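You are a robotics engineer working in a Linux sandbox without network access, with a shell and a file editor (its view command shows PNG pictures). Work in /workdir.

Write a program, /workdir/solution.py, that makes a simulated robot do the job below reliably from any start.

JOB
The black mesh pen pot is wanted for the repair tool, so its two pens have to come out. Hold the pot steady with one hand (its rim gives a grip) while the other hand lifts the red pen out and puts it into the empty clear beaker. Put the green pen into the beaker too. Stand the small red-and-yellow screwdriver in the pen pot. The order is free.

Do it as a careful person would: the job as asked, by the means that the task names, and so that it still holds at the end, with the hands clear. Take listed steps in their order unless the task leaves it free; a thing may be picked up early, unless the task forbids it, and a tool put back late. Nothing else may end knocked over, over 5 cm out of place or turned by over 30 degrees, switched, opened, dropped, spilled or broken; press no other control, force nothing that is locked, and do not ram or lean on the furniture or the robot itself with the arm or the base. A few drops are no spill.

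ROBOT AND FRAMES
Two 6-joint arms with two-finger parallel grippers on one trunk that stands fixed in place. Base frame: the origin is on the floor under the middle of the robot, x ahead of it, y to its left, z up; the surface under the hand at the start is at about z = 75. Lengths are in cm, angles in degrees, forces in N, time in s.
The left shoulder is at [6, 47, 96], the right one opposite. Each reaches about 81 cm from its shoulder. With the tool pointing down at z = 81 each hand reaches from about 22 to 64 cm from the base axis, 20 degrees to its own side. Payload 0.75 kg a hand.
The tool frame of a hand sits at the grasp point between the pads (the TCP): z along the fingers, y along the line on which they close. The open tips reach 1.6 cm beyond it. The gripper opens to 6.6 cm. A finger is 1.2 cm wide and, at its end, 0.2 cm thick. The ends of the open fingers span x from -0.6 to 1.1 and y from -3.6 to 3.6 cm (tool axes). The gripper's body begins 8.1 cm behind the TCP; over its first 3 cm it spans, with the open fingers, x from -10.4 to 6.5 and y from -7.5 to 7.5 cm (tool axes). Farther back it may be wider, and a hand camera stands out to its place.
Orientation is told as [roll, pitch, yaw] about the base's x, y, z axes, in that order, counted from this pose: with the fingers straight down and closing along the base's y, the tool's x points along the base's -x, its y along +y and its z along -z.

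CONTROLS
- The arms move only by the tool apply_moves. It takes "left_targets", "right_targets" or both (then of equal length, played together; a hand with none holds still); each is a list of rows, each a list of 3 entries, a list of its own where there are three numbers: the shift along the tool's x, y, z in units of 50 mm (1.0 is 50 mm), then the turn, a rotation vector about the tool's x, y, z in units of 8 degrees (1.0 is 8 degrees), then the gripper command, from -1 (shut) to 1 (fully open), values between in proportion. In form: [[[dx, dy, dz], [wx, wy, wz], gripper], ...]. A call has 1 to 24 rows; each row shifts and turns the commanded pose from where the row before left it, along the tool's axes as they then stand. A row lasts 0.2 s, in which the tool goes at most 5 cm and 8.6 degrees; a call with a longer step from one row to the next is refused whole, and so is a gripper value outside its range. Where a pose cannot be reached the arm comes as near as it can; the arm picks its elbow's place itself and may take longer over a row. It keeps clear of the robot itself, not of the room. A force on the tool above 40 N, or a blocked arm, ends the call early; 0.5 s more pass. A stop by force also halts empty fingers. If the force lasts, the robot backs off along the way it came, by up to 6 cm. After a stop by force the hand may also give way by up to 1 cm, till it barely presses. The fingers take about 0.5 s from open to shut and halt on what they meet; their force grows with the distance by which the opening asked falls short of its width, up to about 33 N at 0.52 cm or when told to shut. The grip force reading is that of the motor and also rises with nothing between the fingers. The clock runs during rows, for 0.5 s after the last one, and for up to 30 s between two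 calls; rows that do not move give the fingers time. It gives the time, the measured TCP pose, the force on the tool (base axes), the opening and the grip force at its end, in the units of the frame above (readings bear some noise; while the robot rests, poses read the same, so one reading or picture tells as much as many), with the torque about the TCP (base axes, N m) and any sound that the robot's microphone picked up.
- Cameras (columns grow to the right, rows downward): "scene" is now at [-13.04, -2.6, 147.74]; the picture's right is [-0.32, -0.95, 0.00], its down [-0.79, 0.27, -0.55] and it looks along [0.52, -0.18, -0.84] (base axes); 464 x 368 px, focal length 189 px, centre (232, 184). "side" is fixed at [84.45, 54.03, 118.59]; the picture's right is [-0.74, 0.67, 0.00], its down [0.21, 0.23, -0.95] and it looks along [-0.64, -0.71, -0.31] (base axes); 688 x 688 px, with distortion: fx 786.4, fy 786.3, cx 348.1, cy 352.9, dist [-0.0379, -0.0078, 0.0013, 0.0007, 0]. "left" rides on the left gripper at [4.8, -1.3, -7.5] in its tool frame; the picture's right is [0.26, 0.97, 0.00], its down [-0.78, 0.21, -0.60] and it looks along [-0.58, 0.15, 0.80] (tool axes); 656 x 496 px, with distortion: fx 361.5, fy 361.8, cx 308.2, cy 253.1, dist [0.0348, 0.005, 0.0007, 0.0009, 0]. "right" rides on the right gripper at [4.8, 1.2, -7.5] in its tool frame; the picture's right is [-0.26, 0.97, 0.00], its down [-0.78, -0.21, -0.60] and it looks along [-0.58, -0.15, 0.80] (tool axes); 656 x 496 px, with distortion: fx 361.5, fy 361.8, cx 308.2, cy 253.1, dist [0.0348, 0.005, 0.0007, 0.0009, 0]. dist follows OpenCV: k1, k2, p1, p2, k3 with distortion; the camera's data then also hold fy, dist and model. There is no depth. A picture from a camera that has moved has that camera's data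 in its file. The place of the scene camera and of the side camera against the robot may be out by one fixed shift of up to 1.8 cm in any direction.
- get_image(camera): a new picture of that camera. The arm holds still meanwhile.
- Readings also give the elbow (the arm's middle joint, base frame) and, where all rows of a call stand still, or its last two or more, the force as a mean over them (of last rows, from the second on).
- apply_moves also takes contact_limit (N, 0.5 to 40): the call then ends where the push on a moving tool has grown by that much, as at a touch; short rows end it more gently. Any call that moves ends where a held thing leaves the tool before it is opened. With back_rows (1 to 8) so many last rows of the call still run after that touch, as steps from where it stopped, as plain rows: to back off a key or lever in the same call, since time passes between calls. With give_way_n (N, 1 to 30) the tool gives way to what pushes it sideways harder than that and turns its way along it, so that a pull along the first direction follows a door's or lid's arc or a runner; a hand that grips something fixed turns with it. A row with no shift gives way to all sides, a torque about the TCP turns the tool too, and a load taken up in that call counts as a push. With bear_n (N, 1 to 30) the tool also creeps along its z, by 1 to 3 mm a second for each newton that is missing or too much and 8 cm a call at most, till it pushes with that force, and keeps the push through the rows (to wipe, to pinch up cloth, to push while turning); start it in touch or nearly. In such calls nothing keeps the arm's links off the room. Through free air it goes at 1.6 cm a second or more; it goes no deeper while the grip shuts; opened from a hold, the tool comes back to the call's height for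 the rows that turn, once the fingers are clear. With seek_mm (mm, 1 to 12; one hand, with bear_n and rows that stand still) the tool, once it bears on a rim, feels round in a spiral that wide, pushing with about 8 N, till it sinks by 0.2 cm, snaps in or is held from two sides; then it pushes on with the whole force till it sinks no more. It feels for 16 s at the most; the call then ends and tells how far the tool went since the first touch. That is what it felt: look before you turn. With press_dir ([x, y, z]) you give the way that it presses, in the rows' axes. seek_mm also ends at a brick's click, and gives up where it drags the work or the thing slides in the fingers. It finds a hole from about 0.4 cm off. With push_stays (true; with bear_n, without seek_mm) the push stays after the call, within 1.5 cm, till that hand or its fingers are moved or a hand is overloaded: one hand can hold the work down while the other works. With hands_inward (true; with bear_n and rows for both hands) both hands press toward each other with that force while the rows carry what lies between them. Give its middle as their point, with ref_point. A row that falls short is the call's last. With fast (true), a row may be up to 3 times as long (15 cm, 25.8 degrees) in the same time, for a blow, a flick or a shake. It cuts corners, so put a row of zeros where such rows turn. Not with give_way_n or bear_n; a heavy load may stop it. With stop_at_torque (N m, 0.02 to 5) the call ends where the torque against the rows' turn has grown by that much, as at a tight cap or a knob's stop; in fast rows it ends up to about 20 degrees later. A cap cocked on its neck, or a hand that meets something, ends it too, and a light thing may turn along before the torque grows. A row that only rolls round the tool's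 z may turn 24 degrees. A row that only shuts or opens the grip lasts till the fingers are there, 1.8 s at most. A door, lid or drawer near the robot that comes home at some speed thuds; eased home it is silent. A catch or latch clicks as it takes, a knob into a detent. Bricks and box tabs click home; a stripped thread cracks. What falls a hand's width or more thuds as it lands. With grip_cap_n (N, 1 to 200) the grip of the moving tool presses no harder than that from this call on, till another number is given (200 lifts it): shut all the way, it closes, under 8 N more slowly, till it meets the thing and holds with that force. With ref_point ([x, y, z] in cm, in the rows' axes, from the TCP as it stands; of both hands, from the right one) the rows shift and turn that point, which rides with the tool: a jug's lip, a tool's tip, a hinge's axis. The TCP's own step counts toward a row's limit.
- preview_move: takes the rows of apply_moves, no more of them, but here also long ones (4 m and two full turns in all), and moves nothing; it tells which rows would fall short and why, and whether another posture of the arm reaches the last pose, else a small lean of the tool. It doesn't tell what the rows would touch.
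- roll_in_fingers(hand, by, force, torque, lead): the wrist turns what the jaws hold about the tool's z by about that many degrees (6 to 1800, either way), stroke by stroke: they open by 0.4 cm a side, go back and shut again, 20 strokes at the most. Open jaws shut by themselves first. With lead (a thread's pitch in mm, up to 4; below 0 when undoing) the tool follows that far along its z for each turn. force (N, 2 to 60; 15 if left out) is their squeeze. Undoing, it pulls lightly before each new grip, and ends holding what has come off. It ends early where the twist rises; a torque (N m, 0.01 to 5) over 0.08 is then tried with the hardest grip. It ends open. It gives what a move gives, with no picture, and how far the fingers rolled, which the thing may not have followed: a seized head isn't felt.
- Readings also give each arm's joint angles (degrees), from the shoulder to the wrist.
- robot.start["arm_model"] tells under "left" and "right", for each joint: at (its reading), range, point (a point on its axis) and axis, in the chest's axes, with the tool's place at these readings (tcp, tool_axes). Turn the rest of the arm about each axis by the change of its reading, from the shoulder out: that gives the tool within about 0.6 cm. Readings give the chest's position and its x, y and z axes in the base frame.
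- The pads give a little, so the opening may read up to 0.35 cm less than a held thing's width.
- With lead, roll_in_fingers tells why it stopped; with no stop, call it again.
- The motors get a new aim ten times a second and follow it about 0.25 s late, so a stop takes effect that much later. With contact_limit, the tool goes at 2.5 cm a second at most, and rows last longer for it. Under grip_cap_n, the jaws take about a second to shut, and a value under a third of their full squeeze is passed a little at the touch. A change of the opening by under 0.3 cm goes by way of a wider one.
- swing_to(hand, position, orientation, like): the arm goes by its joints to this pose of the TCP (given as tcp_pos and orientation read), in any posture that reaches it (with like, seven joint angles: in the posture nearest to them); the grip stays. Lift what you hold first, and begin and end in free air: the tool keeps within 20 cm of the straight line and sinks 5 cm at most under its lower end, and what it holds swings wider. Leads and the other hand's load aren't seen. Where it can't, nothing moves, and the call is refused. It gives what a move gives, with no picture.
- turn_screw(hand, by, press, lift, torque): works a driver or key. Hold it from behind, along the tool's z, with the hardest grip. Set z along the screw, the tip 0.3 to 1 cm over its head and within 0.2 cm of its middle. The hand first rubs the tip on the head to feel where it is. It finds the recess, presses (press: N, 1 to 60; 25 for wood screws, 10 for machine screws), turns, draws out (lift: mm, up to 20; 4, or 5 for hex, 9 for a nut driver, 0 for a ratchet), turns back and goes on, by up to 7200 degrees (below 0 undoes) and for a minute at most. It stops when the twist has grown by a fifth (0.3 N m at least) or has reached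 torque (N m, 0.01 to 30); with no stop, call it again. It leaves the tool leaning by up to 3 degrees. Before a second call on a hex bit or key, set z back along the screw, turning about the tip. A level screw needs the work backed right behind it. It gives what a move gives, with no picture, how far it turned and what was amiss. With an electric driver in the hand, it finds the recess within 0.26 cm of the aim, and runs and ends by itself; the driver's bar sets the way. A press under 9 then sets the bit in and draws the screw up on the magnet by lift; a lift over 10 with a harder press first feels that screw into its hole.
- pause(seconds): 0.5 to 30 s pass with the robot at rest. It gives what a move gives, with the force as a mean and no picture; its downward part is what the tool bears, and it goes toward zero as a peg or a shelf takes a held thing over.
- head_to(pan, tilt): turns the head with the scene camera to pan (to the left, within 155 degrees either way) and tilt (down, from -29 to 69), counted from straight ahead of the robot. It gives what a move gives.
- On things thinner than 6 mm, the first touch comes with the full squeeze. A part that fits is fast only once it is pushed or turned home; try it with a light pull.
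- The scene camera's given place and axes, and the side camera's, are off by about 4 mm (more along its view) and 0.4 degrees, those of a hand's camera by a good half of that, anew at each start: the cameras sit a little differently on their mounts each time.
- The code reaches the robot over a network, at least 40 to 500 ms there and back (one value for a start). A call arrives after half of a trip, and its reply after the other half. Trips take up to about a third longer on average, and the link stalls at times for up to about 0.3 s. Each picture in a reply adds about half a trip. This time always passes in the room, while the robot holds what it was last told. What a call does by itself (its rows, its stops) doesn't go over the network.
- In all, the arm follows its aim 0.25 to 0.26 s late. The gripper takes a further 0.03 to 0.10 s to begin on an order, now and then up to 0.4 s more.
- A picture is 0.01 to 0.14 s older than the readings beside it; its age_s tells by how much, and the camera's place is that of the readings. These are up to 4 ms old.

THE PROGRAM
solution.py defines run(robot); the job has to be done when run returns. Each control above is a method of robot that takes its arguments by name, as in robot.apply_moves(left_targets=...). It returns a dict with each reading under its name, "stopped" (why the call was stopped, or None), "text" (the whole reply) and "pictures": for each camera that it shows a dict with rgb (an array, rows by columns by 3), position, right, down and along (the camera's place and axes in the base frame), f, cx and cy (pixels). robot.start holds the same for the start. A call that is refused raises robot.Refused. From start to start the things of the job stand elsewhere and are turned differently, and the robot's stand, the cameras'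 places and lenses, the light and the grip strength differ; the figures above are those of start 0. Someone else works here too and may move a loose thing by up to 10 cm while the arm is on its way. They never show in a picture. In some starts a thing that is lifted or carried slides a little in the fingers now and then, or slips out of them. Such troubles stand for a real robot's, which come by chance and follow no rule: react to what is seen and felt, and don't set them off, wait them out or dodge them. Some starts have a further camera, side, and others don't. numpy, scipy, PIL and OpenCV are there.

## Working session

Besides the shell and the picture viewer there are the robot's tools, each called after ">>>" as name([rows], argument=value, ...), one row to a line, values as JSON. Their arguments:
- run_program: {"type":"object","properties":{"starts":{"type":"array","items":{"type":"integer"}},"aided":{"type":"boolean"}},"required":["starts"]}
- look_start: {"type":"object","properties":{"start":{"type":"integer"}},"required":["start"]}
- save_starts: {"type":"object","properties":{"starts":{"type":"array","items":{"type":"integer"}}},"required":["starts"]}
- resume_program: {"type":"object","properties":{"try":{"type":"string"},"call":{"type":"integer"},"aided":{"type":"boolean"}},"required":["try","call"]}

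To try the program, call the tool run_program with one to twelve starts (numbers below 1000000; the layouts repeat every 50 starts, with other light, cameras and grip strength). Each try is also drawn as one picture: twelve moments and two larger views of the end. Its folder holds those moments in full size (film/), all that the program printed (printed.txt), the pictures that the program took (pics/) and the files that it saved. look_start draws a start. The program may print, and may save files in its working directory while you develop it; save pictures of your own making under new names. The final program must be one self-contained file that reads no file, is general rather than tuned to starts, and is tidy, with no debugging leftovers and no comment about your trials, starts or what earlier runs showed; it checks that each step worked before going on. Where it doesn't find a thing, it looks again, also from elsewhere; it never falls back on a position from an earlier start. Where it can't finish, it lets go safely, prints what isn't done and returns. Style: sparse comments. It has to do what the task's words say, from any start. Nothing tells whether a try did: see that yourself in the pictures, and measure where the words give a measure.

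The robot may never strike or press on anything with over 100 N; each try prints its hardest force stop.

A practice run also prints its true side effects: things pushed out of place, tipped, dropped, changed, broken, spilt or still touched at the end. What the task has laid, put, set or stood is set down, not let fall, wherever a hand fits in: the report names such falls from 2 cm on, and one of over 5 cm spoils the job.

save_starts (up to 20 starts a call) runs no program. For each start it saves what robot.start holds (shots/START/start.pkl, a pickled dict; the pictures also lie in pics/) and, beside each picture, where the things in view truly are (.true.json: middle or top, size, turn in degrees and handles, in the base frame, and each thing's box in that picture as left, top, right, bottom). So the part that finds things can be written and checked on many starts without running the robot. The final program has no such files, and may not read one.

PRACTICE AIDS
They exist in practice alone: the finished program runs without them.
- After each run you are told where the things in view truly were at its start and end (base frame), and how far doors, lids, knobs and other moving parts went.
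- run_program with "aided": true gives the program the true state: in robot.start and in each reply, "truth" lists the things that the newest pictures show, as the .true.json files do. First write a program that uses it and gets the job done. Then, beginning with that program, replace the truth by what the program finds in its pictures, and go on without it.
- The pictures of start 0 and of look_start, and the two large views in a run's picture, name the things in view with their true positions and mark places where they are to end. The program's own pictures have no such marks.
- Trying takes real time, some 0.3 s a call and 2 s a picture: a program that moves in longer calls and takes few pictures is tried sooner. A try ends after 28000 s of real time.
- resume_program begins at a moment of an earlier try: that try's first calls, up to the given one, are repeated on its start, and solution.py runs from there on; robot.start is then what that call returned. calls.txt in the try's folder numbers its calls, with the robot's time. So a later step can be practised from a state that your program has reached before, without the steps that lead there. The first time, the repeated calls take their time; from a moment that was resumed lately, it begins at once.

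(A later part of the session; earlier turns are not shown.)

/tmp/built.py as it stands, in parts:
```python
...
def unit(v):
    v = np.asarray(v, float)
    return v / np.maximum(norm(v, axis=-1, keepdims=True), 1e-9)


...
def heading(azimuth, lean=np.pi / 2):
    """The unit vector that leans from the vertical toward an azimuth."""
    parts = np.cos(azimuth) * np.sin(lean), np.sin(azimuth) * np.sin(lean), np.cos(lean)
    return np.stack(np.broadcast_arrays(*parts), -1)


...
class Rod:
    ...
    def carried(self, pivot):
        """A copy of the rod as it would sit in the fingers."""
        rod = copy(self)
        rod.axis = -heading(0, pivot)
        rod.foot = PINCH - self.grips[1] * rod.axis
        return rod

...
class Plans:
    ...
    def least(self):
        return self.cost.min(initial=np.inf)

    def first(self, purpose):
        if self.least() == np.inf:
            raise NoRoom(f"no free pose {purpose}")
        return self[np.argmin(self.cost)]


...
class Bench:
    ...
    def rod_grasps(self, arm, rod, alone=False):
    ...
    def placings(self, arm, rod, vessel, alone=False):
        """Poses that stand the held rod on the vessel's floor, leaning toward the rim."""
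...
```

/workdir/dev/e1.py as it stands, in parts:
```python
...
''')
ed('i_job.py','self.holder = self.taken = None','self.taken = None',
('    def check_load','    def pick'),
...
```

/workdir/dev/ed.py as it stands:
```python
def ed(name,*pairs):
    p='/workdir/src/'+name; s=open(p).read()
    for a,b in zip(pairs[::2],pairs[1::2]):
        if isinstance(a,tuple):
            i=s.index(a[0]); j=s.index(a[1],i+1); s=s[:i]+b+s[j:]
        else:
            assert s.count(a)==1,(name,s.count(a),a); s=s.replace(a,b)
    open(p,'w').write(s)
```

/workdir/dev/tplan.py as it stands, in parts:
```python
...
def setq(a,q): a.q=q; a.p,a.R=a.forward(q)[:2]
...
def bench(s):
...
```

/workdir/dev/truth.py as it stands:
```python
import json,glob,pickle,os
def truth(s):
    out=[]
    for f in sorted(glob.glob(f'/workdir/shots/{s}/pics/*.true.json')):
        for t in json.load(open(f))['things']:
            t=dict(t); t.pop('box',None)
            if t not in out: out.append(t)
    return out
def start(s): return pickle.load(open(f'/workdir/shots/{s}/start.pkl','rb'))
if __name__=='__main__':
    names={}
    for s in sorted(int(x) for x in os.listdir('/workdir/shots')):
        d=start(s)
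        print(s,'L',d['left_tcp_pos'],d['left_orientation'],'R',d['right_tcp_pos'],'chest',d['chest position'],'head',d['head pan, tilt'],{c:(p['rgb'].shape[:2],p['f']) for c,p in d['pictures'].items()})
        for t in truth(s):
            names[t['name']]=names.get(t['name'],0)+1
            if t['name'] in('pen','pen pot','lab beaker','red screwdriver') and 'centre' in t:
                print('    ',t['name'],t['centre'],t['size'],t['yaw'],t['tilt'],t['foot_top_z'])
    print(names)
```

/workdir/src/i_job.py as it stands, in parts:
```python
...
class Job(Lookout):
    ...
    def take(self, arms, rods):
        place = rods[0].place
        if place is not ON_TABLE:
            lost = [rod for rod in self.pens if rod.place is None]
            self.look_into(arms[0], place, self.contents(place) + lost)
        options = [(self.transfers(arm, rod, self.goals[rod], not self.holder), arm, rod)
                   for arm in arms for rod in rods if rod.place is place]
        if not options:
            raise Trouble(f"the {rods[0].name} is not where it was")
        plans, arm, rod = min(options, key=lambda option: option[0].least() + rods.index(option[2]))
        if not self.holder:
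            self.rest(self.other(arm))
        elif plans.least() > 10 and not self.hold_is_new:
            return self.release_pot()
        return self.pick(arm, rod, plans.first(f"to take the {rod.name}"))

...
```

```bash
cd /workdir; cat src/d_view.py src/e_vessel.py src/f_rod.py
```

```text
# ---------------------------------------------------------------- pictures

HIDDEN, DARK, RED, GREEN, YELLOW = range(-1, 4)
TINT = {DARK: 0.6, RED: 0.45, GREEN: 0.22, YELLOW: 0.45}
WIRE, FLOOR = 0.17, 0.35

# Edges of one finger in the tool frame, y counted from its pad at the tip.
FINGER_EDGES = np.array([
    [[-0.25, 0.016, 1.53], [-1.839, 0.452, -3.0]],
    [[-0.05, 0.002, 1.674], [0.6, 0.002, 1.674]],
    [[0.857, 0.425, 1.3], [1.554, 1.756, -2.0]]])
FINGER_BLADE = np.array(
    [[x, y, 1.67] for x in (-0.2, 0.8) for y in (0, 0.28)]
    + [[x, y, -4.3] for x in (-2.3, 2.05) for y in (0.58, 2.7)]
    + [[x, y, -7.0] for x in (-2.8, 2.0) for y in (0.65, 2.8)])
FINGER_KNUCKLE = np.array([[1.9 + 1.05 * np.cos(a), y, -5.3 + 1.05 * np.sin(a)]
                           for a in np.arange(12) * 30 * DEG for y in (0.6, 2.8)])


class View:
    """A picture of a hand camera, placed by the arm's readings."""

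    def __init__(self, picture, arm, other=None):
        self.picture, self.q, self.R = picture, arm.q, arm.R
        self.axes = np.array([picture["right"], picture["down"], picture["along"]])
        self.p = picture["position"] - arm.R @ arm.lens
        self.eye = self.p + arm.R @ arm.eye
        rgb = picture["rgb"].astype(np.float32)
        rgb *= 130 / max(np.percentile(rgb, 85), 30)
        self.rgb, self.cache = rgb, {}
        r, g, b = np.moveaxis(np.log(cv2.GaussianBlur(rgb, (0, 0), 0.8) + 12), -1, 0)
        self.maps = np.stack([-np.sqrt(rgb.max(-1)) / 4, r - g, g - (r + b) / 2,
                              g - b - (r - g) / 2])
        self.levels = np.float32([-2.3, *np.median(self.maps[1:], axis=(1, 2))])
        hidden = np.zeros(rgb.shape[:2], np.uint8)
        for part in (FINGER_BLADE, FINGER_KNUCKLE):
            for side in (1, -1):
                corners = self.p + ((part + [0, arm.gap / 2, 0]) * [1, side, 1]) @ self.R.T
                cv2.fillConvexPoly(hidden, cv2.convexHull(self.pixels(corners).astype(np.int32)), 1)
        for centre, radius in zip(*other.spheres(other.q)) if other else ():
            depth = (centre - self.eye) @ self.axes[2]
            if depth > 0.5 * norm(centre - self.eye):
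                size = int(picture["f"] * (radius + 0.3) / depth)
                cv2.circle(hidden, self.pixels(centre).astype(int).tolist(), size, 1, -1)
        self.free = 1 - cv2.dilate(hidden, np.ones((9, 9), np.uint8)).astype(np.float32)

    def pixels(self, points, tilt=None):
        """Where points appear when the hand truly is turned by `tilt` from its reading."""
        if tilt is not None:
            points = self.p + (points - self.p) @ rotation(tilt)
        x, y, z = np.moveaxis((points - self.eye) @ self.axes.T, -1, 0)
        z = np.maximum(z, 0.3 * np.hypot(x, y) + 1e-6)
        x, y, pic = x / z, y / z, self.picture
        k1, k2, p1, p2 = pic.get("dist", np.zeros(5))[:4]
        r = np.minimum(x * x + y * y, 1.5)
        gain = 1 + k1 * r + k2 * r * r + 2 * (p1 * y + p2 * x)
        return np.stack([pic["cx"] - 0.5 + pic["f"] * (x * gain + p2 * r),
                         pic["cy"] - 0.5 + pic.get("fy", pic["f"]) * (y * gain + p1 * r)], -1)

    def spots(self, uv, level):
        """Where the pixels' rays meet a level plane."""
        xy = (uv + 0.5 - [self.picture["cx"], self.picture["cy"]]) / self.picture["f"]
        xy /= 1 + self.picture.get("dist", [0])[0] * dot(xy, xy)[:, None]
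        rays = xy @ self.axes[:2] + self.axes[2]
        return self.eye + rays * (level - self.eye[2]) / np.minimum(rays[:, 2:], -1e-3)

    def true_eye(self, tilt):
        return self.p + rotation(tilt) @ (self.eye - self.p)

    def scale(self, point):
        return self.picture["f"] / norm(point - self.eye)

    def tint(self, uv, channel):
        return np.clip(sample(self.maps[channel] - self.levels[channel], uv) / TINT[channel], 0, 1)

    def slopes(self, blur, wires=0):
        """Gradients of the maps; dark lines thinner than `wires` pixels are wiped out first."""
        key = round(blur * 2) / 2, int(wires / 2) * 2 + 1
        if key not in self.cache:
            brush = cv2.getStructuringElement(cv2.MORPH_ELLIPSE, (key[1], key[1]))
            maps = [cv2.morphologyEx(self.maps[DARK], cv2.MORPH_OPEN, brush), *self.maps[1:]]
            self.cache[key] = [np.dstack(np.gradient(cv2.GaussianBlur(m, (0, 0), key[0]))[::-1])
                               * np.float32(np.hypot(key[0], 1)) for m in maps]
        return self.cache[key]


def sample(image, uv):
    flat = uv.reshape(-1, 2).astype(np.float32)
    sheet = np.resize(flat, (len(flat) // 512 + 1, 512, 2))
    values = cv2.remap(image, sheet, None, cv2.INTER_LINEAR)
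    return values.reshape(-1, *image.shape[2:])[:len(flat)].reshape(uv.shape[:-1] + image.shape[2:])


def drawn(view, points, inward, tilt=None):
    uv = view.pixels(points, tilt)
    return uv, unit(view.pixels(points + 0.02 * inward, tilt) - uv)


def fit_outline(outline, slopes, free, x, prior, cov, reaches, noise=3.0):
    """Pull an outline onto the picture's edges.

    outline(x) gives pixels, their inward normals and the map that rises inward at each.
    Returns the parameters, their covariance, and the numbers of matched and visible points.
    """
    stiffness, x = np.linalg.inv(cov), np.array(x, float)
    for reach in reaches:
        uv, normal, channel = outline(x)
        offsets = np.arange(-reach - 0.5, reach + 0.6, 0.25)
        probes = uv[:, None] + offsets[:, None] * normal[:, None]
        rise = np.zeros(probes.shape[:2])
        for c in set(channel) - {HIDDEN}:
            pick = channel == c
            slope = sample(slopes[c], probes[pick])
            across = dot(slope, normal[pick, None, ::-1] * [1, -1])
            rise[pick] = dot(slope, normal[pick, None]) - 0.7 * abs(across)
        best = np.argmax(rise * np.exp(-0.5 * (offsets / reach) ** 2), axis=1)
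        strength = np.clip(rise[np.arange(len(uv)), best] / 0.04 - 0.25, 0, 1)
        edge = uv + offsets[best, None] * normal
        visible = (np.minimum(sample(free, edge), sample(free, uv)) > 0.99) & (channel != HIDDEN)
        J = np.stack([dot(outline(x + 1e-4 * e)[0] - uv, normal) / 1e-4 for e in np.eye(len(x))], 1)
        miss = offsets[best]
        for _ in range(3):
            weight = visible * strength / (1 + (2.5 * miss / reach) ** 2) / noise ** 2
            H = J.T @ (J * weight[:, None]) + stiffness
            step = np.linalg.solve(H, J.T @ (weight * offsets[best]) + stiffness @ (prior - x))
            miss = offsets[best] - J @ step
        x += step
    matched = visible * strength * (abs(miss) < 0.6 * reaches[-1])
    return x, np.linalg.inv(H), matched.sum(), visible.sum()


def best_shift(field, uv, normal, reach):
    """The best shift of an outline over a gradient field padded by `reach`, and its score."""
    size = 2 * reach + 1
    score = np.zeros((size, size), np.float32)
    for (u, v), (a, b) in zip(np.round(uv).astype(int).tolist(), normal.tolist()):
        if 0 <= u <= field.shape[2] - size and 0 <= v <= field.shape[1] - size:
            score += a * field[0, v:v + size, u:u + size] + b * field[1, v:v + size, u:u + size]
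    _, top, _, place = cv2.minMaxLoc(score)
    return np.array(place) - reach, top


def calibrate(arm, picture):
    """Find where the camera sits on the hand from the outline of the open fingers."""
    arm.eye = arm.lens = arm.R.T @ (picture["position"] - arm.p)
    view = View(picture, arm)
    arm.sight = view.axes @ arm.R
    points, inward = [], []
    for side in (1, -1):
        for (a, b), count in zip(FINGER_EDGES, (24, 8, 20)):
            points.append((np.linspace(a, b, count) + [0, arm.gap / 2, 0]) * [1, side, 1])
            normal = unit(np.cross((b - a) * [1, side, 1], points[-1] - arm.eye))
            core = [0.2, side * (arm.gap / 2 + 0.7), 0] - points[-1]
            inward.append(normal * np.sign(dot(normal, core))[:, None])
    points, inward = np.vstack(points), np.vstack(inward) @ arm.R.T

    def outline(shift):
        uv, normal = drawn(view, arm.p + (points - shift[..., None, :]) @ arm.R.T, inward)
        return uv, normal, np.full(len(points), DARK)

    def silhouette(shift, width):
        uv, normal, _ = outline(shift)
        return np.mean(sample(light, uv - width * normal) - sample(light, uv + width * normal), axis=-1)

    light = np.clip(cv2.GaussianBlur(view.rgb.max(-1), (0, 0), 1.2) / 25 - 1.3, 0, 1)
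    shift = np.zeros(3)
    for spread, width in ((0.3, 9), (0.12, 5), (0.04, 3)):
        shifts = shift + RNG.normal(0, spread, (2500, 3))
        shift = shifts[np.argmax(silhouette(shifts, width) + silhouette(shifts, width / 2))]
    shift = fit_outline(outline, view.slopes(1), np.ones_like(view.free), shift,
                        np.zeros(3), np.eye(3) * 0.25 ** 2, (4, 2.5, 2.5), 2.0)[0]
    arm.eye = arm.lens + shift
    return silhouette(shift, 3)
class Vessel:
    """A round vessel: its dark rings are (radius, height, half width, half height)."""

    def __init__(self, name, rim, base, bore, wires):
        self.name, self.rim, self.base, self.bore, self.wires = name, rim, base, bore, wires
        self.radius, self.height = rim[0] + rim[2], rim[1] + rim[3]
        self.foot = self.cov = None

    def spheres(self):
        radius = (self.radius - self.bore) / 2
        ring = (self.bore + radius) * heading(np.arange(60) * 6 * DEG)
        return np.c_[self.foot + ring + (self.height - radius) * UP, np.full(60, radius)]

    def outline(self, view, x):
        """Edge pixels for the foot's place x[:3] and the hand's tilt x[3:]."""
        foot, eye = x[:3], view.true_eye(x[3:]) - x[:3]
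        radial = heading(np.arange(48) * 7.5 * DEG)
        rings = [(self.rim, 1), (self.rim, -1)] + [(self.base, 1)] * bool(self.base)
        points, inward, hidden = [], [], []
        for ring, side in rings:
            centre = ring[0] * radial + ring[1] * UP
            normal = side * unit(np.cross(centre - eye, np.cross(UP, radial)))
            thickness = norm([ring[2] * dot(normal, radial), ring[3] * normal[:, 2]], 1.3, axis=0)
            points.append(centre + normal * thickness[:, None])
            inward.append(-normal)
            hidden.append(np.zeros(len(radial), bool))
            if self.base:
                radius, height, a, b = self.base if ring is self.rim else self.rim
                ray = (points[-1] - eye) / np.minimum(points[-1] - eye, -0.1)[:, 2:]
                beyond = norm((eye + ray * (height - eye[2]))[:, :2], axis=1) - radius
                band = a + b * norm(ray[:, :2], axis=1)
                hidden[-1] = (beyond if ring is self.rim else abs(beyond)) < band
        uv, normal = drawn(view, foot + np.vstack(points), np.vstack(inward), x[3:])
        return uv, normal, np.where(np.concatenate(hidden), HIDDEN, DARK)

    def shown(self, view, tilt):
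        """How many points of the outline a picture ought to show."""
        uv, _, channel = self.outline(view, np.r_[self.foot, tilt])
        return sample(view.free, uv) @ (channel == DARK)

    def fit(self, view, prior, cov, guesses=None):
        """The best fit in a picture: parameters, covariance and how much of it was seen."""
        def outline(x):
            return self.outline(view, x)

        def mouth(x):
            return view.pixels(x[:3] + self.height * UP, x[3:])

        if guesses is None:
            guesses = np.vstack([prior, RNG.multivariate_normal(prior, cov, 40)])
        scale = view.scale(np.median(guesses, axis=0)[:3] + self.height * UP)
        reach, grain = int(np.clip(2.5 * scale, 20, 36)), np.clip(scale / 18, 0.6, 1.5)
        slope = view.slopes(1.5 * grain, self.wires * scale)[DARK]
        field = np.moveaxis(slope, -1, 0) * view.free / (norm(slope, axis=-1) + 0.03)
        field = np.pad(field, [(0, 0), (reach, reach), (reach, reach)])
        stiffness, starts = np.linalg.inv(cov), []
        for x in guesses:
            uv, normal, channel = outline(x)
            shift, score = best_shift(field, uv[channel == DARK], normal[channel == DARK], reach)
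            J = np.stack([(mouth(x + 1e-4 * e) - mouth(x)) / 1e-4 for e in np.eye(6)], 1)
            x = x + cov @ J.T @ np.linalg.solve(J @ cov @ J.T + 0.01 * np.eye(2), shift)
            starts.append((score - 0.3 * (x - prior) @ stiffness @ (x - prior), x))
        starts = [x for _, x in sorted(starts, key=lambda start: -start[0])[:10]]
        slopes = view.slopes(1, self.wires * scale)
        fits = [fit_outline(outline, slopes, view.free, x, prior, cov,
                            grain * np.array([7, 5, 3.5, 2.5, 2.5])) for x in starts + [prior]]
        x, cov, matched, visible = max(
            fits, key=lambda f: f[2] - 0.5 * (f[0] - prior) @ stiffness @ (f[0] - prior))
        return x, cov, matched / max(visible, 50)


def pen_pot():
    return Vessel("pen pot", (3.85, 9.45, 0.14, 0.35), (3.88, 0.53, 0.12, 0.53), 3.63, WIRE)


def beaker():
    return Vessel("beaker", (3.45, 9.35, 0.09, 0.14), None, 3.15, 0)
class Rod:
    """A pen or screwdriver, measured from the foot on which it is to stand.

    shape: (distance, radius); bands: (from, to, map that stands out there);
    borders: (distance, side on which the map is higher, map); metal, grips: (from, to).
    """

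    def __init__(self, name, shape, bands, borders, metal, grips):
        self.name, self.shape, self.metal, self.grips = name, np.array(shape).T, metal, grips
        self.length, self.girth = shape[-1][0], self.shape[1].max()
        self.bands, self.free_gap = bands, 2 * self.girth + 0.9
        marks = [(s, turn, 0, channel) for a, b, channel in bands for turn in (-90, 90)
                 for s in np.linspace(a, b, int((b - a) / 0.4) + 1)]
        marks += [(s, turn, side, channel) for s, side, channel in borders
                  for turn in (-24, -8, 8, 24)]
        self.marks = np.array(marks).T
        self.foot = self.axis = self.place = None

    def radius(self, s):
        return np.interp(s, *self.shape)

    def at(self, s):
        return self.foot + np.multiply.outer(s, self.axis)

    def spheres(self, count=12):
        s = np.linspace(0.3, self.length - 0.3, count)
        return np.c_[self.at(s), self.radius(s)]

    def outline(self, view, x, tilt):
        """Edge pixels for the foot at x[:3] and the axis through x[3:]."""
        s, turn, side, channel = self.marks[..., None]
        axis = unit(x[..., None, 3:] - x[..., None, :3])
        centre = x[..., None, :3] + s * axis
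        across = unit(np.cross(axis, view.true_eye(tilt) - centre))
        radial = np.cos(turn * DEG) * np.cross(across, axis) + np.sin(turn * DEG) * across
        inward = np.where(side, side * axis, -radial)
        uv, normal = drawn(view, centre + self.radius(s) * radial, inward, tilt)
        return uv, normal, channel[:, 0].astype(int)

    def band(self, view, x, tilt, index=0):
        """For points along a band: whether they are in sight, and whether its colour is there."""
        a, b, channel = self.bands[index]
        axis = unit(x[..., None, 3:] - x[..., None, :3])
        uv = view.pixels(x[..., None, :3] + np.linspace(a, b, 12)[:, None] * axis, tilt)
        return sample(view.free, uv), view.tint(uv, channel)

    def colour(self, view, x, tilt):
        free, tinted = self.band(view, x, tilt)
        share = dot(free, tinted) / np.maximum(free.sum(-1), 3)
        for index in range(1, len(self.bands)):
            free, tinted = self.band(view, x, tilt, index)
            share *= 1 - 0.7 * np.mean(free * (1 - tinted), axis=-1)
        return share

    def glint(self, view, x, tilt):
        """The share of the metal part that shows streaks along the rod."""
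        points = x[:3] + np.linspace(*self.metal, 10)[:, None] * unit(x[3:] - x[:3])
        uv, width = view.pixels(points, tilt), 0.2 * view.scale(points[0])
        along = unit(uv[-1] - uv[0])
        across = along[::-1] * [1, -1]
        slope = sample(view.slopes(0.5)[DARK], uv + np.linspace(-width, width, 9)[:, None, None] * across)
        streak = np.mean(abs(slope @ across) - abs(slope @ along), axis=0)
        return np.mean(np.clip(streak / 0.08, 0, 1) * sample(view.free, uv))

    def contrast(self, view, guesses, tilt):
        """A rough score of each guess's edges."""
        scale = view.scale(np.median(guesses[:, 3:], axis=0))
        uv, normal, channel = self.outline(view, guesses, tilt)
        slopes, score = view.slopes(max(0.2 * scale, 1.5), WIRE * scale), 0
        for c in set(channel):
            pick = channel == c
            rise = dot(sample(slopes[c], uv[:, pick]), normal[:, pick])
            score = score + dot(np.tanh(rise / 0.12), sample(view.free, uv[:, pick]))
        return score

    def plausible(self, view, x, others):
        """Low for poses that are seen end on or that pass through other rods."""
        axis = unit(x[..., 3:] - x[..., :3])
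        sine = norm(np.cross(axis, unit(view.eye - x[..., :3])), axis=-1)
        line = x[..., None, :3] + np.linspace(0.5, 0.85 * self.length, 24)[:, None] * axis[..., None, :]
        weight = np.clip(sine / 0.4, 0.4, 1)
        for other in others:
            apart = distances(line, other.spheres(30)[:26, :3]).min((-1, -2))
            weight = weight * np.clip(apart / 0.75, 0.4, 1)
        return weight

    def fit(self, view, guesses, belief, tilt, others=()):
        """The best fit and its quality; belief(guess) gives a prior's mean and covariance."""
        def outline(x):
            return self.outline(view, x, tilt)

        guesses = guesses[np.argsort(-self.colour(view, guesses, tilt))[:1500]]
        score = self.contrast(view, guesses, tilt) * self.plausible(view, guesses, others)
        scale = view.scale(np.median(guesses[:, 3:], axis=0))
        grain, fits = np.clip(scale / 18, 0.7, 1.6), []
        slopes = view.slopes(grain, WIRE * scale)
        for _ in range(10):
            guess = guesses[np.argmax(score)]
            score = score - 0.15 * score.max() * np.exp(-norm(guesses - guess, axis=1) / 2)
            prior, cov = belief(guess)
            x, _, matched, visible = fit_outline(outline, slopes, view.free, guess, prior, cov,
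                                                 grain * np.array([5, 3.5, 2.5, 2.5]), 2.0)
            matched -= 0.5 * (x - prior) @ np.linalg.solve(cov, x - prior)
            matched *= self.colour(view, x, tilt) * self.plausible(view, x, others)
            fits.append((matched * (1 + self.glint(view, x, tilt)), matched / max(visible, 20), x))
        _, quality, x = max(fits, key=lambda fit: fit[0])
        return x, quality

    def fit_standing(self, view, vessel, tilt, others=()):
        """The rod stands on the vessel's floor and leans on its rim."""
        n, level = 8000, min(vessel.height, self.length - 1.2)
        give = 0.12 if self.length > vessel.height + 3 else 0.8

        def belief(guess):
            along = np.r_[0, 0, 0, unit(np.cross(UP, guess[3:] - vessel.foot))]
            return guess, np.diag([0.6, 0.6, 0.2, give, give, 0.02]) ** 2 + np.outer(along, along)

        foot = disc(n, vessel.bore - self.radius(0) + 0.1) + (FLOOR + 0.1) * UP
        head = heading(azimuths(n)) * (vessel.bore - 1.15 * self.girth) + level * UP
        return self.fit(view, np.hstack([foot, head]) + np.tile(vessel.foot, 2), belief, tilt, others)

    def fit_lying(self, view, allowed):
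        """Guesses start from pixels of the rod's colour whose spots on the table are allowed."""
        a, b, channel = self.bands[0]
        tint = view.maps[channel]
        rows, columns = np.nonzero((tint - cv2.blur(tint, (61, 61)) > 0.5 * TINT[channel]) * view.free)
        spots = view.spots(np.c_[columns, rows], TABLE + self.radius(self.grips[0]))
        spots = spots[allowed(spots)]
        if not len(spots):
            return None, 0
        cells = np.unique(np.round(spots / 0.3), axis=0) * 0.3
        n = min(40 * len(cells) + 2000, 30000)
        middle = cells[RNG.integers(len(cells), size=n)] + RNG.uniform(-0.15, 0.15, (n, 3))
        middle[:, 2] = spots[0, 2]
        axis = heading(azimuths(n))
        foot = middle - (a + b) / 2 * axis
        loose = np.kron(np.ones((2, 2)), np.diag([1, 1, 0.25])) + np.diag([0.5, 0.5, 0.2] * 2)
        return self.fit(view, np.hstack([foot, foot + self.length * axis]),
                        lambda guess: (guess, loose), np.zeros(3))

    def fit_held(self, view, like):
        """Its pose in the tool frame, slid or swung from that of `like`, and the pixels that tell so."""
        s = (PINCH - like.foot) @ like.axis
        best, sigma = np.zeros(4), [0.3, 0.2, 3 * DEG, 1 * DEG]
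        for spread in (6, 1.5, 0.4):
            change = best + spread * RNG.normal(size=(1500, 4)) * RNG.uniform(size=(1500, 4))
            change[0] = 0
            slide, aside, swing, skew = (change * sigma).T[..., None]
            axis = about(1, swing[:, 0]) @ like.axis + skew * [0, 1, 0]
            foot = like.at(s) + aside * np.cross(like.axis, [0, 1, 0]) - (s + slide) * axis
            cover = self.cover(view, view.p + foot @ view.R.T, axis @ view.R.T)
            doubt = np.log1p(change[:, ::2] ** 2).sum(1) + dot(change[:, 1::2], change[:, 1::2]) / 2
            k = np.argmax(cover - 1.5 * doubt - 3 * (doubt > 0))
            best = change[k]
        return np.r_[foot[k], foot[k] + axis[k]], cover[k]

    def cover(self, view, foot, axis):
        """For how many pixels of their length the bands show their colour rather than not."""
        across = unit(np.cross(axis, view.eye - foot))[:, None]
        turn, total = np.array([-40, 0, 40])[:, None, None, None] * DEG, 0
        facing = np.cos(turn) * np.cross(across, axis[:, None]) + np.sin(turn) * across
        for a, b, channel in self.bands:
            if channel != DARK:
                s = np.linspace(a - 0.2, b + 0.2, 24)[:, None]
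                uv = view.pixels(foot[:, None] + s * axis[:, None] + self.radius(s) * facing)
                vote = np.maximum(2 * view.tint(uv, channel) - 1, -sample(view.free, uv))
                total = total + dot(vote, norm(np.gradient(uv, axis=2), axis=-1)).mean(0)
        return total

    def carried(self, pivot):
        """A copy of the rod as it would sit in the fingers."""
        rod = copy(self)
        rod.axis = -heading(0, pivot)
        rod.foot = PINCH - self.grips[1] * rod.axis
        return rod

    def put(self, x, place):
        self.foot, self.axis, self.place = x[:3], unit(x[3:] - x[:3]), place


def track(view, rods, tilt, spread):
    """Shift standing rods as one onto their edges; returns the share of those that were seen."""
    def outline(shift):
        parts = [rod.outline(view, x + shift, tilt) for rod, x in zip(rods, ends)]
        return [np.concatenate(part) for part in zip(*parts)]

    ends = [rod.at([0, 11]).ravel() for rod in rods]
    along = np.r_[0, 0, 0, unit(np.cross(UP, ends[0][3:] - rods[0].place.foot))]
    cov = spread ** 2 * (np.diag([1, 1, 0.5, 0.4, 0.4, 0.1]) ** 2 + np.outer(along, along))
    shifts = RNG.multivariate_normal(np.zeros(6), cov, 800)
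    score = sum(rod.contrast(view, x + shifts, tilt) for rod, x in zip(rods, ends))
    start = shifts[np.argmax(score - 0.3 * dot(shifts @ np.linalg.inv(cov), shifts))]
    slopes = view.slopes(1.5, WIRE * view.scale(ends[0][3:]))
    shift, _, matched, visible = fit_outline(outline, slopes, view.free, start, np.zeros(6), cov,
                                             (5, 4, 4), 2.0)
    for rod, x in zip(rods, ends):
        rod.put(x + shift, rod.place)
    return matched / max(visible, 12)


def pen(name, channel):
    return Rod(name, [(0, 0.42), (4, 0.5), (8.7, 0.48), (12.1, 0.42), (12.2, 0.33), (14.2, 0.08)],
               [(0.5, 8.4, channel), (9, 11.9, DARK)], [(0.1, 1, channel), (8.7, -1, channel)],
               (12.4, 13.8), (9.2, 12.2))


def screwdriver():
    shape = [(0, 0.12), (3.75, 0.14), (3.8, 0.33), (4.5, 0.42), (4.6, 0.53), (5.8, 0.65),
             (7.6, 0.65), (8.15, 0.5), (8.8, 0.62), (9.4, 0.66), (10, 0.62), (10.65, 0.52),
             (11.05, 0.68), (11.35, 0.87), (11.65, 0.6)]
    return Rod("screwdriver", shape,
               [(7.2, 10.45, RED), (4.1, 6.95, YELLOW), (11.35, 11.35, YELLOW)],
               [(3.8, 1, RED), (4.55, -1, RED), (7.07, 1, RED), (10.65, -1, RED)],
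               (0.5, 3.5), (9.3, 9.6))
```

```bash
cd /workdir; cat solution.py; cat dev/wrap.py; cat dev/tplan.py; cat dev/all.sh; cat dev/sumr.py
```

```text
import sys,glob; sys.path.insert(0,'/workdir/dev')
import wrap
def run(robot):
    wrap.go(robot,sorted(glob.glob('/workdir/src/*.py')))
import pickle,glob,traceback,time,os
import numpy as np
class Rec:
    def __init__(s,robot):
        s._r=robot; s.start=robot.start; s.Refused=robot.Refused; s.log=[]; s.last=robot.start; s.n=0; s.views=[]
    def note(s,**k): s.log.append(('note',k,None))
    def __getattr__(s,n):
        def f(**k):
            o=getattr(s._r,n)(**k); s.log.append((n,k,o)); s.n+=1
            if n!='get_image': s.last=o
            ex=[l for l in o['text'].split('\n') if any(w in l for w in('reach','sound','heard','slip','left the'))]
            if o['stopped'] or ex: s.say('  [call',s.n,n,o['stopped'],ex,']')
            return o
        return f
    def say(s,*a): print(s.n,*a,file=open('trace.txt','a'))
def load(files):
    g={}
    src='\n\n'.join(open(f).read() for f in files)
    open('/tmp/built.py','w').write(src)
    exec(compile(src,'/tmp/built.py','exec'),g); return g
def spy(g,r):
    import cv2
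    np.set_printoptions(precision=2,suppress=True,linewidth=200); os.makedirs('ovl',exist_ok=True)
    def pr(*a): r.say('PRINT',*a); print(r.n,' '.join(map(str,a))[:110])
    g['print']=pr; g['say']=r.say
    def draw(view,uv,col,txt):
        if not hasattr(view,'im'): view.im=(255*(view.picture['rgb'][...,::-1]/255.)**.65).astype(np.uint8).copy(); view.k=0; view.n=r.n
        for u in uv: cv2.circle(view.im,np.round(np.clip(u,-999,999)*16).astype(int).tolist(),12,col,-1,cv2.LINE_AA,4)
        cv2.putText(view.im,f'{view.n} {txt}',(4,488-20*view.k),0,.55,col,1); view.k+=1; cv2.imwrite(f'ovl/{view.n:03d}.jpg',view.im)
    sn=g['Job'].snap
    def snap(s,arm):
        v=sn(s,arm); r.views.append(dict(n=r.n,arm=arm.name,arms={a.name:dict(p=a.p,R=a.R,q=a.q,gap=a.gap,eye=a.eye,lens=a.lens,sight=a.sight,tilt=a.tilt,load=a.load and (a.load.name,a.load.foot,a.load.axis)) for a in s.arms},fits=[])); v.rec=r.views[-1]; draw(v,[],(255,255,255),arm.name); return v
    g['Job'].snap=snap
    V,R=g['Vessel'],g['Rod']; vf,rf=V.fit,R.fit
    def vfit(s,view,prior,cov,guesses=None):
        o=vf(s,view,prior,cov,guesses); x=o[0]; r.say('   ',s.name,'wide' if guesses is not None else '','q',np.round(o[2:],2),x[:3],'d',x[:3]-prior[:3],'tilt',np.degrees(x[3:]).round(1))
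        view.rec['fits'].append((s.name,)+tuple(o)); u,_,c=s.outline(view,x); draw(view,u[c>=0],(0,255,0) if o[2]>.5 else (0,0,255),f'{s.name} {o[2]:.2f}'); return o
    def rfit(s,view,guesses,spread,tilt,*a):
        x,q=rf(s,view,guesses,spread,tilt,*a); r.say('   ',s.name,'q',round(q,2),x[:3],g['unit'](x[3:]-x[:3]))
        view.rec['fits'].append((s.name,x,tilt,q)); draw(view,s.outline(view,x,tilt)[0],(255,255,0) if q>.45 else (255,0,255),f'{s.name} {q:.2f}'); return x,q
    V.fit,R.fit=vfit,rfit
    fh=R.fit_held
    def hfit(s,view,like):
        x,q=fh(s,view,like); a=g['unit'](x[3:]-x[:3]); r.say('    held',s.name,'cover %.0f s %.1f pv %.0f'%(q,(g['PINCH']-x[:3])@a,np.degrees(np.arctan2(-a[0],-a[2]))))
        if q>10: draw(view,s.outline(view,(view.p+x.reshape(2,3)@view.R.T).ravel(),np.zeros(3))[0],(255,255,0),f'held {s.name} {q:.0f}')
        return x,q
    R.fit_held=hfit
    tk=g['track']
    def track(view,rods,tilt,spread):
        a=rods[0].at(11.5); q=tk(view,rods,tilt,spread); r.say('    track',len(rods),rods[0].name,'q',round(q,2),'tool shift',(rods[0].at(11.5)-a)@view.R)
        if spread<.2: x=rods[0].at([0,11]).ravel(); view.rec['fits'].append((rods[0].name,x,tilt,q)); draw(view,rods[0].outline(view,x,tilt)[0],(255,255,0),f'track {q:.2f}')
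        return q
    g['track']=track
    def wrapm(C,n,after=None):
        f=getattr(C,n)
        def w(s,*a,**k):
            if not after: r.say(n,*[getattr(x,'name',None) or (hasattr(x,'cost') and 'cost %.1f'%x.cost+(' s %.1f pivot %.0f'%(x.s,np.degrees(x.pivot)) if hasattr(x,'pivot') else '')) or '' for x in a])
            o=f(s,*a,**k)
            if after: after(s,*a,**k)
            return o
        setattr(C,n,w)
    for n in 'find_vessel find_rod look_into hold_pot release_pot pick stand close_in sink_onto put_back sort_out'.split():
        if hasattr(g['Job'],n): wrapm(g['Job'],n)
    wrapm(g['Arm'],'glide',lambda s,p,R,*a,**k:r.say('      glide',s.name,p,'err',s.p-p,'F',r.last[s.name+'_ft_force'],'gap',s.gap))
    wrapm(g['Arm'],'heave',lambda s,h,*a,**k:r.say('      heave',s.name,round(h,2),s.p,'gap',s.gap))
    wrapm(g['Arm'],'grip',lambda s,o,*a,**k:r.say('      grip',s.name,o,'gap',s.gap,r.last[s.name+'_grasp_force']))
def go(robot,files):
    g=load(files); r=Rec(robot); spy(g,r)
    try: g['run'](r)
    except Exception as e: r.say(traceback.format_exc()); print('CRASH',repr(e))
    finally:
        for n,k,o in r.log:
            if o and n=='get_image':
                o.pop('text',None)
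                for p in o['pictures'].values(): p.pop('rgb')
        pickle.dump(r.views,open('views.pkl','wb')); pickle.dump((robot.start,r.log),open('log.pkl','wb'))
from data import *
from truth import start,truth
import os
g=wrap.load(sorted(glob.glob('/workdir/src/[a-g]_*.py'))); globals().update(g)
import time
TOUCHING=int(os.environ.get('T',0))
def setq(a,q): a.q=q; a.p,a.R=a.forward(q)[:2]
def touch(B):
    a,b=B.pens; m=(a.at(11.2)+b.at(11.2))/2; d=unit(a.at(11.2)-b.at(11.2)); o=unit((m-B.pot.foot)*[1,1,0]); m=m+o*(3.12-norm((m-B.pot.foot)[:2]))
    a.axis=unit(m+.46*d-a.foot); b.axis=unit(m-.46*d-b.foot)
def bench(s):
    st=start(s); T=truth(s); B=Bench(types.SimpleNamespace(start=st))
    for a in(B.left,B.right): calibrate(a,st['pictures'][a.name])
    for v,n in((B.pot,'pen pot'),(B.beaker,'lab beaker')): v.foot=np.r_[true(T,n)[0]['centre'][:2],75]
    pens=true(T,'pen'); a=ax(pens[0]); pens.sort(key=lambda t:np.cross(a,t['centre'])[2])
    for r,t in zip(B.pens,pens): r.axis=ax(t); r.foot=t['centre']-7.1*r.axis; r.place=B.pot
    t=true(T,'red screwdriver')[0]; r=B.driver; r.axis=ax(t); r.foot=t['centre']-5.1*r.axis; r.place='table'
    if TOUCHING==2: touch(B)
    return B
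def take(a,r,pl):
    r.foot,r.axis=pl.R.T@(r.foot-pl.p),pl.R.T@r.axis; r.place=a; a.load=r; setq(a,pl.q[2]); a.gap=1
def put(a,r,pl,v):
    r.foot,r.axis=pl.p+pl.R@r.foot,pl.R@r.axis; r.place=v; a.load=None; setq(a,pl.q[2])
    d=unit(r.axis*[1,1,0]); r.foot=v.foot-2.6*d+.5*UP; r.axis=unit(5.2*d+9*UP)
sl=lambda pl:int(angle_between(pl.R[:,2],-UP)/DEG)
pv=lambda r:int(np.arctan2(-r.axis[0],-r.axis[2])/DEG)
if __name__=='__main__':
  for s in map(int,sys.argv[1:]) if sys.argv[1:] else range(40):
    B=bench(s); L,Rr=B.left,B.right; t0=time.time(); o=f'{s:2d} {B.pot.foot[:2].round()} az{np.arctan2(*B.pens[0].axis[1::-1])/DEG:4.0f} '
    try:
        H=None
        while B.contents(B.pot):
            if H:
                r=B.contents(B.pot)[0]; pl=B.transfers(W,r,B.beaker,False)
            if not H or pl.least()>10:
                for a,k in((L,-1),(Rr,1)): setq(a,np.array([20*k,-8,88,0,92,20*k])*DEG)
                h,H=min(((B.holds(a),a) for a in(Rr,L)),key=lambda e:e[0].least()); h=h.first('hold'); W=B.other(H)
                B.route(H,h.q[0],2.8); setq(H,h.q[1]); H.gap=.5; o+='H%s %.1f sl%d|'%(H.name[0],h.cost,sl(h))
                if TOUCHING==1 and len(B.contents(B.pot))==2: touch(B)
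                pl,r=min(((B.transfers(W,r,B.beaker,False),r) for r in B.contents(B.pot)),key=lambda e:e[0].least()+(e[1].name[0]=='g'))
            pl=pl.first('pen'); B.route(W,pl.q[0],1.6); e=int(angle_between(pl.entry,r.axis)/DEG); tw=int(np.arccos(abs(pl.R[:,1]@unit(np.cross(UP,r.axis))))/DEG)
            rm=B.room(W,pl.q,PEN_GAP,True).min(); take(W,r,pl); o+=' %s %.1f sl%d pv%d rm%.1f'%(r.name[0],pl.cost,sl(pl),pv(r),rm)
            pl=B.placings(W,r,B.beaker)
            if pl.least()==np.inf or r is not B.red and pl.least()>B.placings(W,r,B.beaker,True).least()+1:
                k=1 if H is Rr else -1; setq(H,np.array([20*k,-8,88,0,92,20*k])*DEG); H=None; pl=B.placings(W,r,B.beaker); o+=' LETGO'
            pl=pl.first('place'); B.route(W,pl.q[0],1); put(W,r,pl,B.beaker); o+=' P%.1f |'%(pl.cost)
        setq(L,np.array([-10,-5,85,0,90,-10])*DEG); r=B.driver
        pl=B.transfers(Rr,r,B.pot,True).first('sd'); take(Rr,r,pl); o+=' SD %d'%pv(r)
        pl=B.placings(Rr,r,B.pot).first('sdplace'); o+=' P%.1f'%(pl.cost)
    except Trouble as e: o+=' !!! '+str(e)
    print(o,'t%.0f'%(time.time()-t0),flush=True)
export OMP_NUM_THREADS=1 OPENBLAS_NUM_THREADS=1
python $1 $(seq 0 19) > /tmp/o1 & python $1 $(seq 20 39) > /tmp/o2; wait; cat /tmp/o1 /tmp/o2
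import sys,glob,re
for d in sorted(glob.glob('/workdir/runs/%s*'%sys.argv[1]),key=lambda d:int(d.split('start')[1])):
    print('==',d.split('/')[-1]); L=open(d+'/trace.txt').read().split('\n'); o=[]
    for l in L:
        w=l.split()
        if len(w)<2: continue
        if w[1]=='pick': o.append('%s pick %s'%(w[0],' '.join(w[2:]).replace(' pen','').replace('cost ','c').replace('pivot ','pv')))
        elif w[1]=='close_in' and 'pivot' not in l: o.append('%s>%s%s'%(w[0],w[2][0],w[4]))
        elif w[1]=='grip' and w[3]=='0': o.append('gap%s/%s'%(w[5],w[6]))
        elif w[1]=='PRINT': o.append('\n  !!%s %s\n '%(w[0],re.sub(r'stopped in row \d+ \(\w+ hand\): ','',' '.join(w[2:]))[:75]) if 'Done' not in l else 'DONE')
        elif w[1] in('put_back','find_rod'): o.append('%s %s'%(w[0],w[1]))
        elif 'Traceback' in l: o.append('CRASH')
    print(' ',' | '.join(o))
```

```bash
cd /workdir/dev; cat > tsd.py <<'E'
from tplan import *
for s in map(int,sys.argv[1:]):
    B=bench(s); L,Rr=B.left,B.right
    for r in B.pens:
        d=heading(RNG.uniform(0,6.28)); v=B.beaker; r.place=v; r.foot=v.foot-2.6*d+.5*UP; r.axis=unit(5.2*d+9*UP)
    for a,k in((L,-1),(Rr,1)): setq(a,np.array([20*k,-8,88,0,92,20*k])*DEG)
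    r=B.driver; pl=B.rod_grasps(Rr,r,True)
    pos=pl[pl.pivot>0]; neg=pl[pl.pivot<0]
    pivots = np.array([-90, -68, -45, 40, 68, 90]) * DEG
    costs = [B.placings(Rr, r.carried(p), B.pot, True).least() for p in pivots]
    print(s,B.pot.foot[:2].round(),r.foot[:2].round(),'grasp + %.1f (%d) - %.1f (%d)'%(pos.least(),pos.first('').pivot/DEG,neg.least(),neg.first('').pivot/DEG),np.round(costs,1))
E
python tsd.py 0 1 2 3 4 5 6 7 13 22 28 38
```

```text
0 [23. -2.] [ 58. -10.] grasp + 2.8 (63) - 3.5 (-67) [inf 1.2 0.9 0.9 1.1 5. ]
1 [29.  2.] [ 58. -10.] grasp + 2.8 (63) - 3.5 (-68) [inf 1.3 0.9 0.9 1.  4.6]Traceback (most recent call last):
  File "/workdir/dev/tsd.py", line 11, in <module>
    print(s,B.pot.foot[:2].round(),r.foot[:2].round(),'grasp + %.1f (%d) - %.1f (%d)'%(pos.least(),pos.first('').pivot/DEG,neg.least(),neg.first('').pivot/DEG),np.round(costs,1))
                                                                                                   ~~~~~~~~~^^^^
  File "/tmp/built.py", line 783, in first
    raise NoRoom(f"no free pose {purpose}")
NoRoom: no free pose 
```

```bash
cd /workdir/dev; sed -i "s/pos.first('').pivot/pos.pivot[np.argmin(pos.cost)]/; s/neg.first('').pivot/(neg.pivot[np.argmin(neg.cost)] if len(neg.cost) else 0)/" tsd.py; python tsd.py $(seq 0 39); grep -h "pick.*screwdriver" ../runs/0{18,19,20,21}*/trace.txt
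```

```text
0 [23. -2.] [ 58. -10.] grasp + 2.8 (63) - 3.5 (-67) [inf 1.2 0.9 0.9 1.1 5. ]
1 [29.  2.] [ 58. -10.] grasp + 2.8 (63) - 3.5 (-68) [inf 1.3 0.9 0.9 1.  4.6]
130 pick right screwdriver cost 4.5 s 9.3 pivot 66
241 pick right screwdriver cost 3.4 s 9.6 pivot 66
256 pick right screwdriver cost 2.9 s 9.5 pivot 68
269 pick right screwdriver cost 2.9 s 9.5 pivot 68
281 pick right screwdriver cost 3.0 s 9.6 pivot 67
293 pick right screwdriver cost 2.5 s 9.5 pivot 68
305 pick right screwdriver cost 4.4 s 9.6 pivot 68
318 pick right screwdriver cost 3.1 s 9.6 pivot 68
331 pick right screwdriver cost 3.0 s 9.3 pivot 68
343 pick right screwdriver cost 2.8 s 9.5 pivot 67
356 pick right screwdriver cost 2.6 s 9.5 pivot 67
185 pick right screwdriver cost 4.4 s 9.6 pivot -67
217 pick right screwdriver cost 4.6 s 9.5 pivot 68
248 pick right screwdriver cost 3.5 s 9.6 pivot 72
229 pick right screwdriver cost 4.1 s 9.5 pivot -67
151 pick right screwdriver cost 4.8 s 9.5 pivot -68
172 pick right screwdriver cost 4.4 s 9.6 pivot 68
188 pick right screwdriver cost 3.9 s 9.5 pivot 68
202 pick right screwdriver cost 4.1 s 9.5 pivot 68
216 pick right screwdriver cost 3.7 s 9.6 pivot 69
233 pick right screwdriver cost 2.8 s 9.5 pivot 68
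249 pick right screwdriver cost 2.5 s 9.6 pivot 68
268 pick right screwdriver cost 2.7 s 9.6 pivot 68
284 pick right screwdriver cost 2.5 s 9.6 pivot 69
301 pick right screwdriver cost 2.5 s 9.6 pivot 69
318 pick right screwdriver cost 2.6 s 9.5 pivot 68
112 pick right screwdriver cost 4.0 s 9.6 pivot 66Traceback (most recent call last):
  File "/workdir/dev/tsd.py", line 11, in <module>
    print(s,B.pot.foot[:2].round(),r.foot[:2].round(),'grasp + %.1f (%d) - %.1f (%d)'%(pos.least(),pos.pivot[np.argmin(pos.cost)]/DEG,neg.least(),(neg.pivot[np.argmin(neg.cost)] if len(neg.cost) else 0)/DEG),np.round(costs,1))
                                                                                                             ~~~~~~~~~^^^^^^^^^^
    return _wrapfunc(a, 'argmin', axis=axis, out=out, **kwds)
    return bound(*args, **kwds)
ValueError: attempt to get argmin of an empty sequence
grep: ../runs/018*/trace.txt: No such file or directory
```

```bash
cd /workdir/dev; sed -i "s/pos.pivot\[np.argmin(pos.cost)\]/(pos.pivot[np.argmin(pos.cost)] if len(pos.cost) else 0)/" tsd.py; python tsd.py $(seq 0 39)
```

```text
0 [23. -2.] [ 58. -10.] grasp + 2.8 (63) - 3.5 (-67) [inf 1.2 0.9 0.9 1.1 5. ]
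1 [29.  2.] [ 58. -10.] grasp + 2.8 (63) - 3.5 (-68) [inf 1.3 0.9 0.9 1.  4.6]
2 [27. -8.] [ 63. -15.] grasp + inf (0) - 3.5 (-66) [inf 1.1 0.8 0.8 1.  5.1]
3 [ 25. -11.] [ 58. -10.] grasp + 2.8 (63) - 3.5 (-67) [inf 1.1 0.8 0.8 1.  4.3]
4 [27. -6.] [ 58. -10.] grasp + 2.8 (63) - 3.5 (-67) [inf 1.1 0.8 0.8 1.  4.2]
5 [ 30. -10.] [ 63. -10.] grasp + 5.5 (59) - 3.4 (-65) [inf 1.1 0.8 0.8 1.1 4.2]
6 [ 28. -16.] [ 58. -10.] grasp + 2.8 (63) - 3.5 (-68) [inf 1.  0.8 0.8 1.  4.8]
7 [ 28. -14.] [ 58. -10.] grasp + 2.8 (64) - 3.5 (-68) [inf 1.1 0.8 0.8 1.  4.1]
8 [24. -5.] [63. -5.] grasp + 3.1 (64) - 3.5 (-64) [inf 1.1 0.8 0.8 1.  4.3]
9 [30. -1.] [ 58. -10.] grasp + 2.8 (63) - 3.5 (-68) [inf 1.2 0.9 0.9 1.1 4.1]
10 [26. -4.] [ 63. -10.] grasp + 5.7 (58) - 3.4 (-64) [inf 1.2 0.8 0.8 1.1 4.5]
11 [25.  3.] [58. -5.] grasp + 2.1 (64) - 3.5 (-65) [inf 1.1 0.9 0.9 1.1 inf]
12 [27. -9.] [ 58. -10.] grasp + 2.8 (63) - 3.5 (-68) [inf 1.2 0.8 0.8 1.  6.1]
13 [30.  6.] [ 58. -10.] grasp + 2.8 (64) - 3.5 (-68) [inf 1.4 0.9 0.9 1.  4.8]
14 [ 27. -17.] [ 63. -15.] grasp + inf (0) - 3.5 (-67) [inf 1.  0.7 0.8 1.  5.2]
15 [25.  2.] [ 63. -10.] grasp + 5.5 (59) - 3.4 (-65) [inf 1.1 0.9 0.9 1.1 inf]
16 [ 26. -11.] [ 58. -10.] grasp + 2.8 (63) - 3.5 (-68) [inf 1.  0.8 0.8 1.  inf]
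17 [ 27. -15.] [ 58. -15.] grasp + inf (0) - 3.6 (-71) [inf 1.  0.8 0.8 1.  4.8]
18 [27. -9.] [58. -5.] grasp + 2.0 (64) - 3.5 (-64) [inf 1.1 0.8 0.8 1.1 3.7]
19 [32. -5.] [58. -5.] grasp + 2.1 (64) - 3.5 (-65) [inf 1.2 0.8 0.8 1.  4.3]
20 [ 28. -18.] [ 58. -10.] grasp + 2.8 (64) - 3.5 (-68) [inf 1.1 0.7 0.8 1.  6.4]
21 [32.  3.] [ 58. -10.] grasp + 2.8 (63) - 3.5 (-67) [inf 1.2 0.9 0.9 1.  5. ]
22 [35. -3.] [ 63. -10.] grasp + 5.5 (59) - 3.4 (-65) [inf 1.1 0.9 0.8 1.1 4.3]
23 [ 27. -14.] [ 63. -10.] grasp + 5.6 (59) - 3.4 (-64) [inf 1.1 0.7 0.8 1.  4.5]
24 [25. -8.] [ 63. -10.] grasp + 5.6 (59) - 3.4 (-64) [inf 1.  0.8 0.8 1.  4.1]
25 [ 24. -14.] [ 58. -10.] grasp + 2.8 (63) - 3.5 (-68) [inf 1.  0.8 0.8 1.1 inf]
26 [ 32. -14.] [ 58. -10.] grasp + 3.9 (63) - 3.5 (-68) [inf 1.1 0.8 0.8 1.  5.8]
27 [ 31. -14.] [ 58. -15.] grasp + inf (0) - 3.6 (-70) [inf 1.  0.8 0.8 1.  3.9]
28 [ 36. -16.] [ 63. -10.] grasp + 7.3 (57) - 3.4 (-65) [inf 1.  0.8 0.8 1.  3.9]
29 [26. -6.] [ 63. -15.] grasp + inf (0) - 3.5 (-67) [inf 1.2 0.8 0.8 1.1 inf]
30 [26. -4.] [ 58. -15.] grasp + inf (0) - 3.6 (-70) [inf 1.  0.8 0.8 1.  4. ]
31 [ 27. -13.] [58. -5.] grasp + 2.1 (64) - 3.5 (-65) [inf 1.1 0.8 0.8 1.1 4.3]
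32 [32.  5.] [58. -5.] grasp + 2.1 (63) - 3.5 (-65) [inf 1.3 0.9 0.9 1.  inf]
33 [32. -7.] [ 68. -10.] grasp + inf (0) - 3.6 (-63) [inf 1.1 0.8 0.8 1.  4.4]
34 [28. -3.] [58. -5.] grasp + 2.0 (64) - 3.5 (-65) [inf 1.2 0.8 0.9 1.1 8. ]
35 [ 28. -10.] [ 58. -10.] grasp + 2.8 (63) - 3.5 (-67) [inf 1.1 0.8 0.8 1.  6.9]
36 [ 24. -16.] [ 58. -10.] grasp + 2.9 (64) - 3.5 (-67) [inf 1.1 0.7 0.9 1.  4.1]
37 [29. -3.] [ 58. -10.] grasp + 2.8 (63) - 3.5 (-68) [inf 1.1 0.8 0.8 1.1 4.4]
38 [25.  6.] [63. -5.] grasp + 3.1 (64) - 3.5 (-64) [inf 1.1 0.9 0.9 1.1 3.9]
39 [ 31. -18.] [ 58. -10.] grasp + 7.3 (73) - 3.5 (-68) [inf 1.1 0.7 0.8 1.  4.5]
```

```bash
cd /workdir/dev; python - <<'E'
from ed import ed
ed('i_job.py','''        plans, arm, rod = min(options, key=lambda option: option[0].least() + rods.index(option[2]))''','''        plans, arm, rod = min(options, key=lambda one: one[0].least() + 2 * rods.index(one[2]))''')
E
grep -n "rods.index" ../src/i_job.py
```

```text
216:        plans, arm, rod = min(options, key=lambda one: one[0].least() + 2 * rods.index(one[2]))
```

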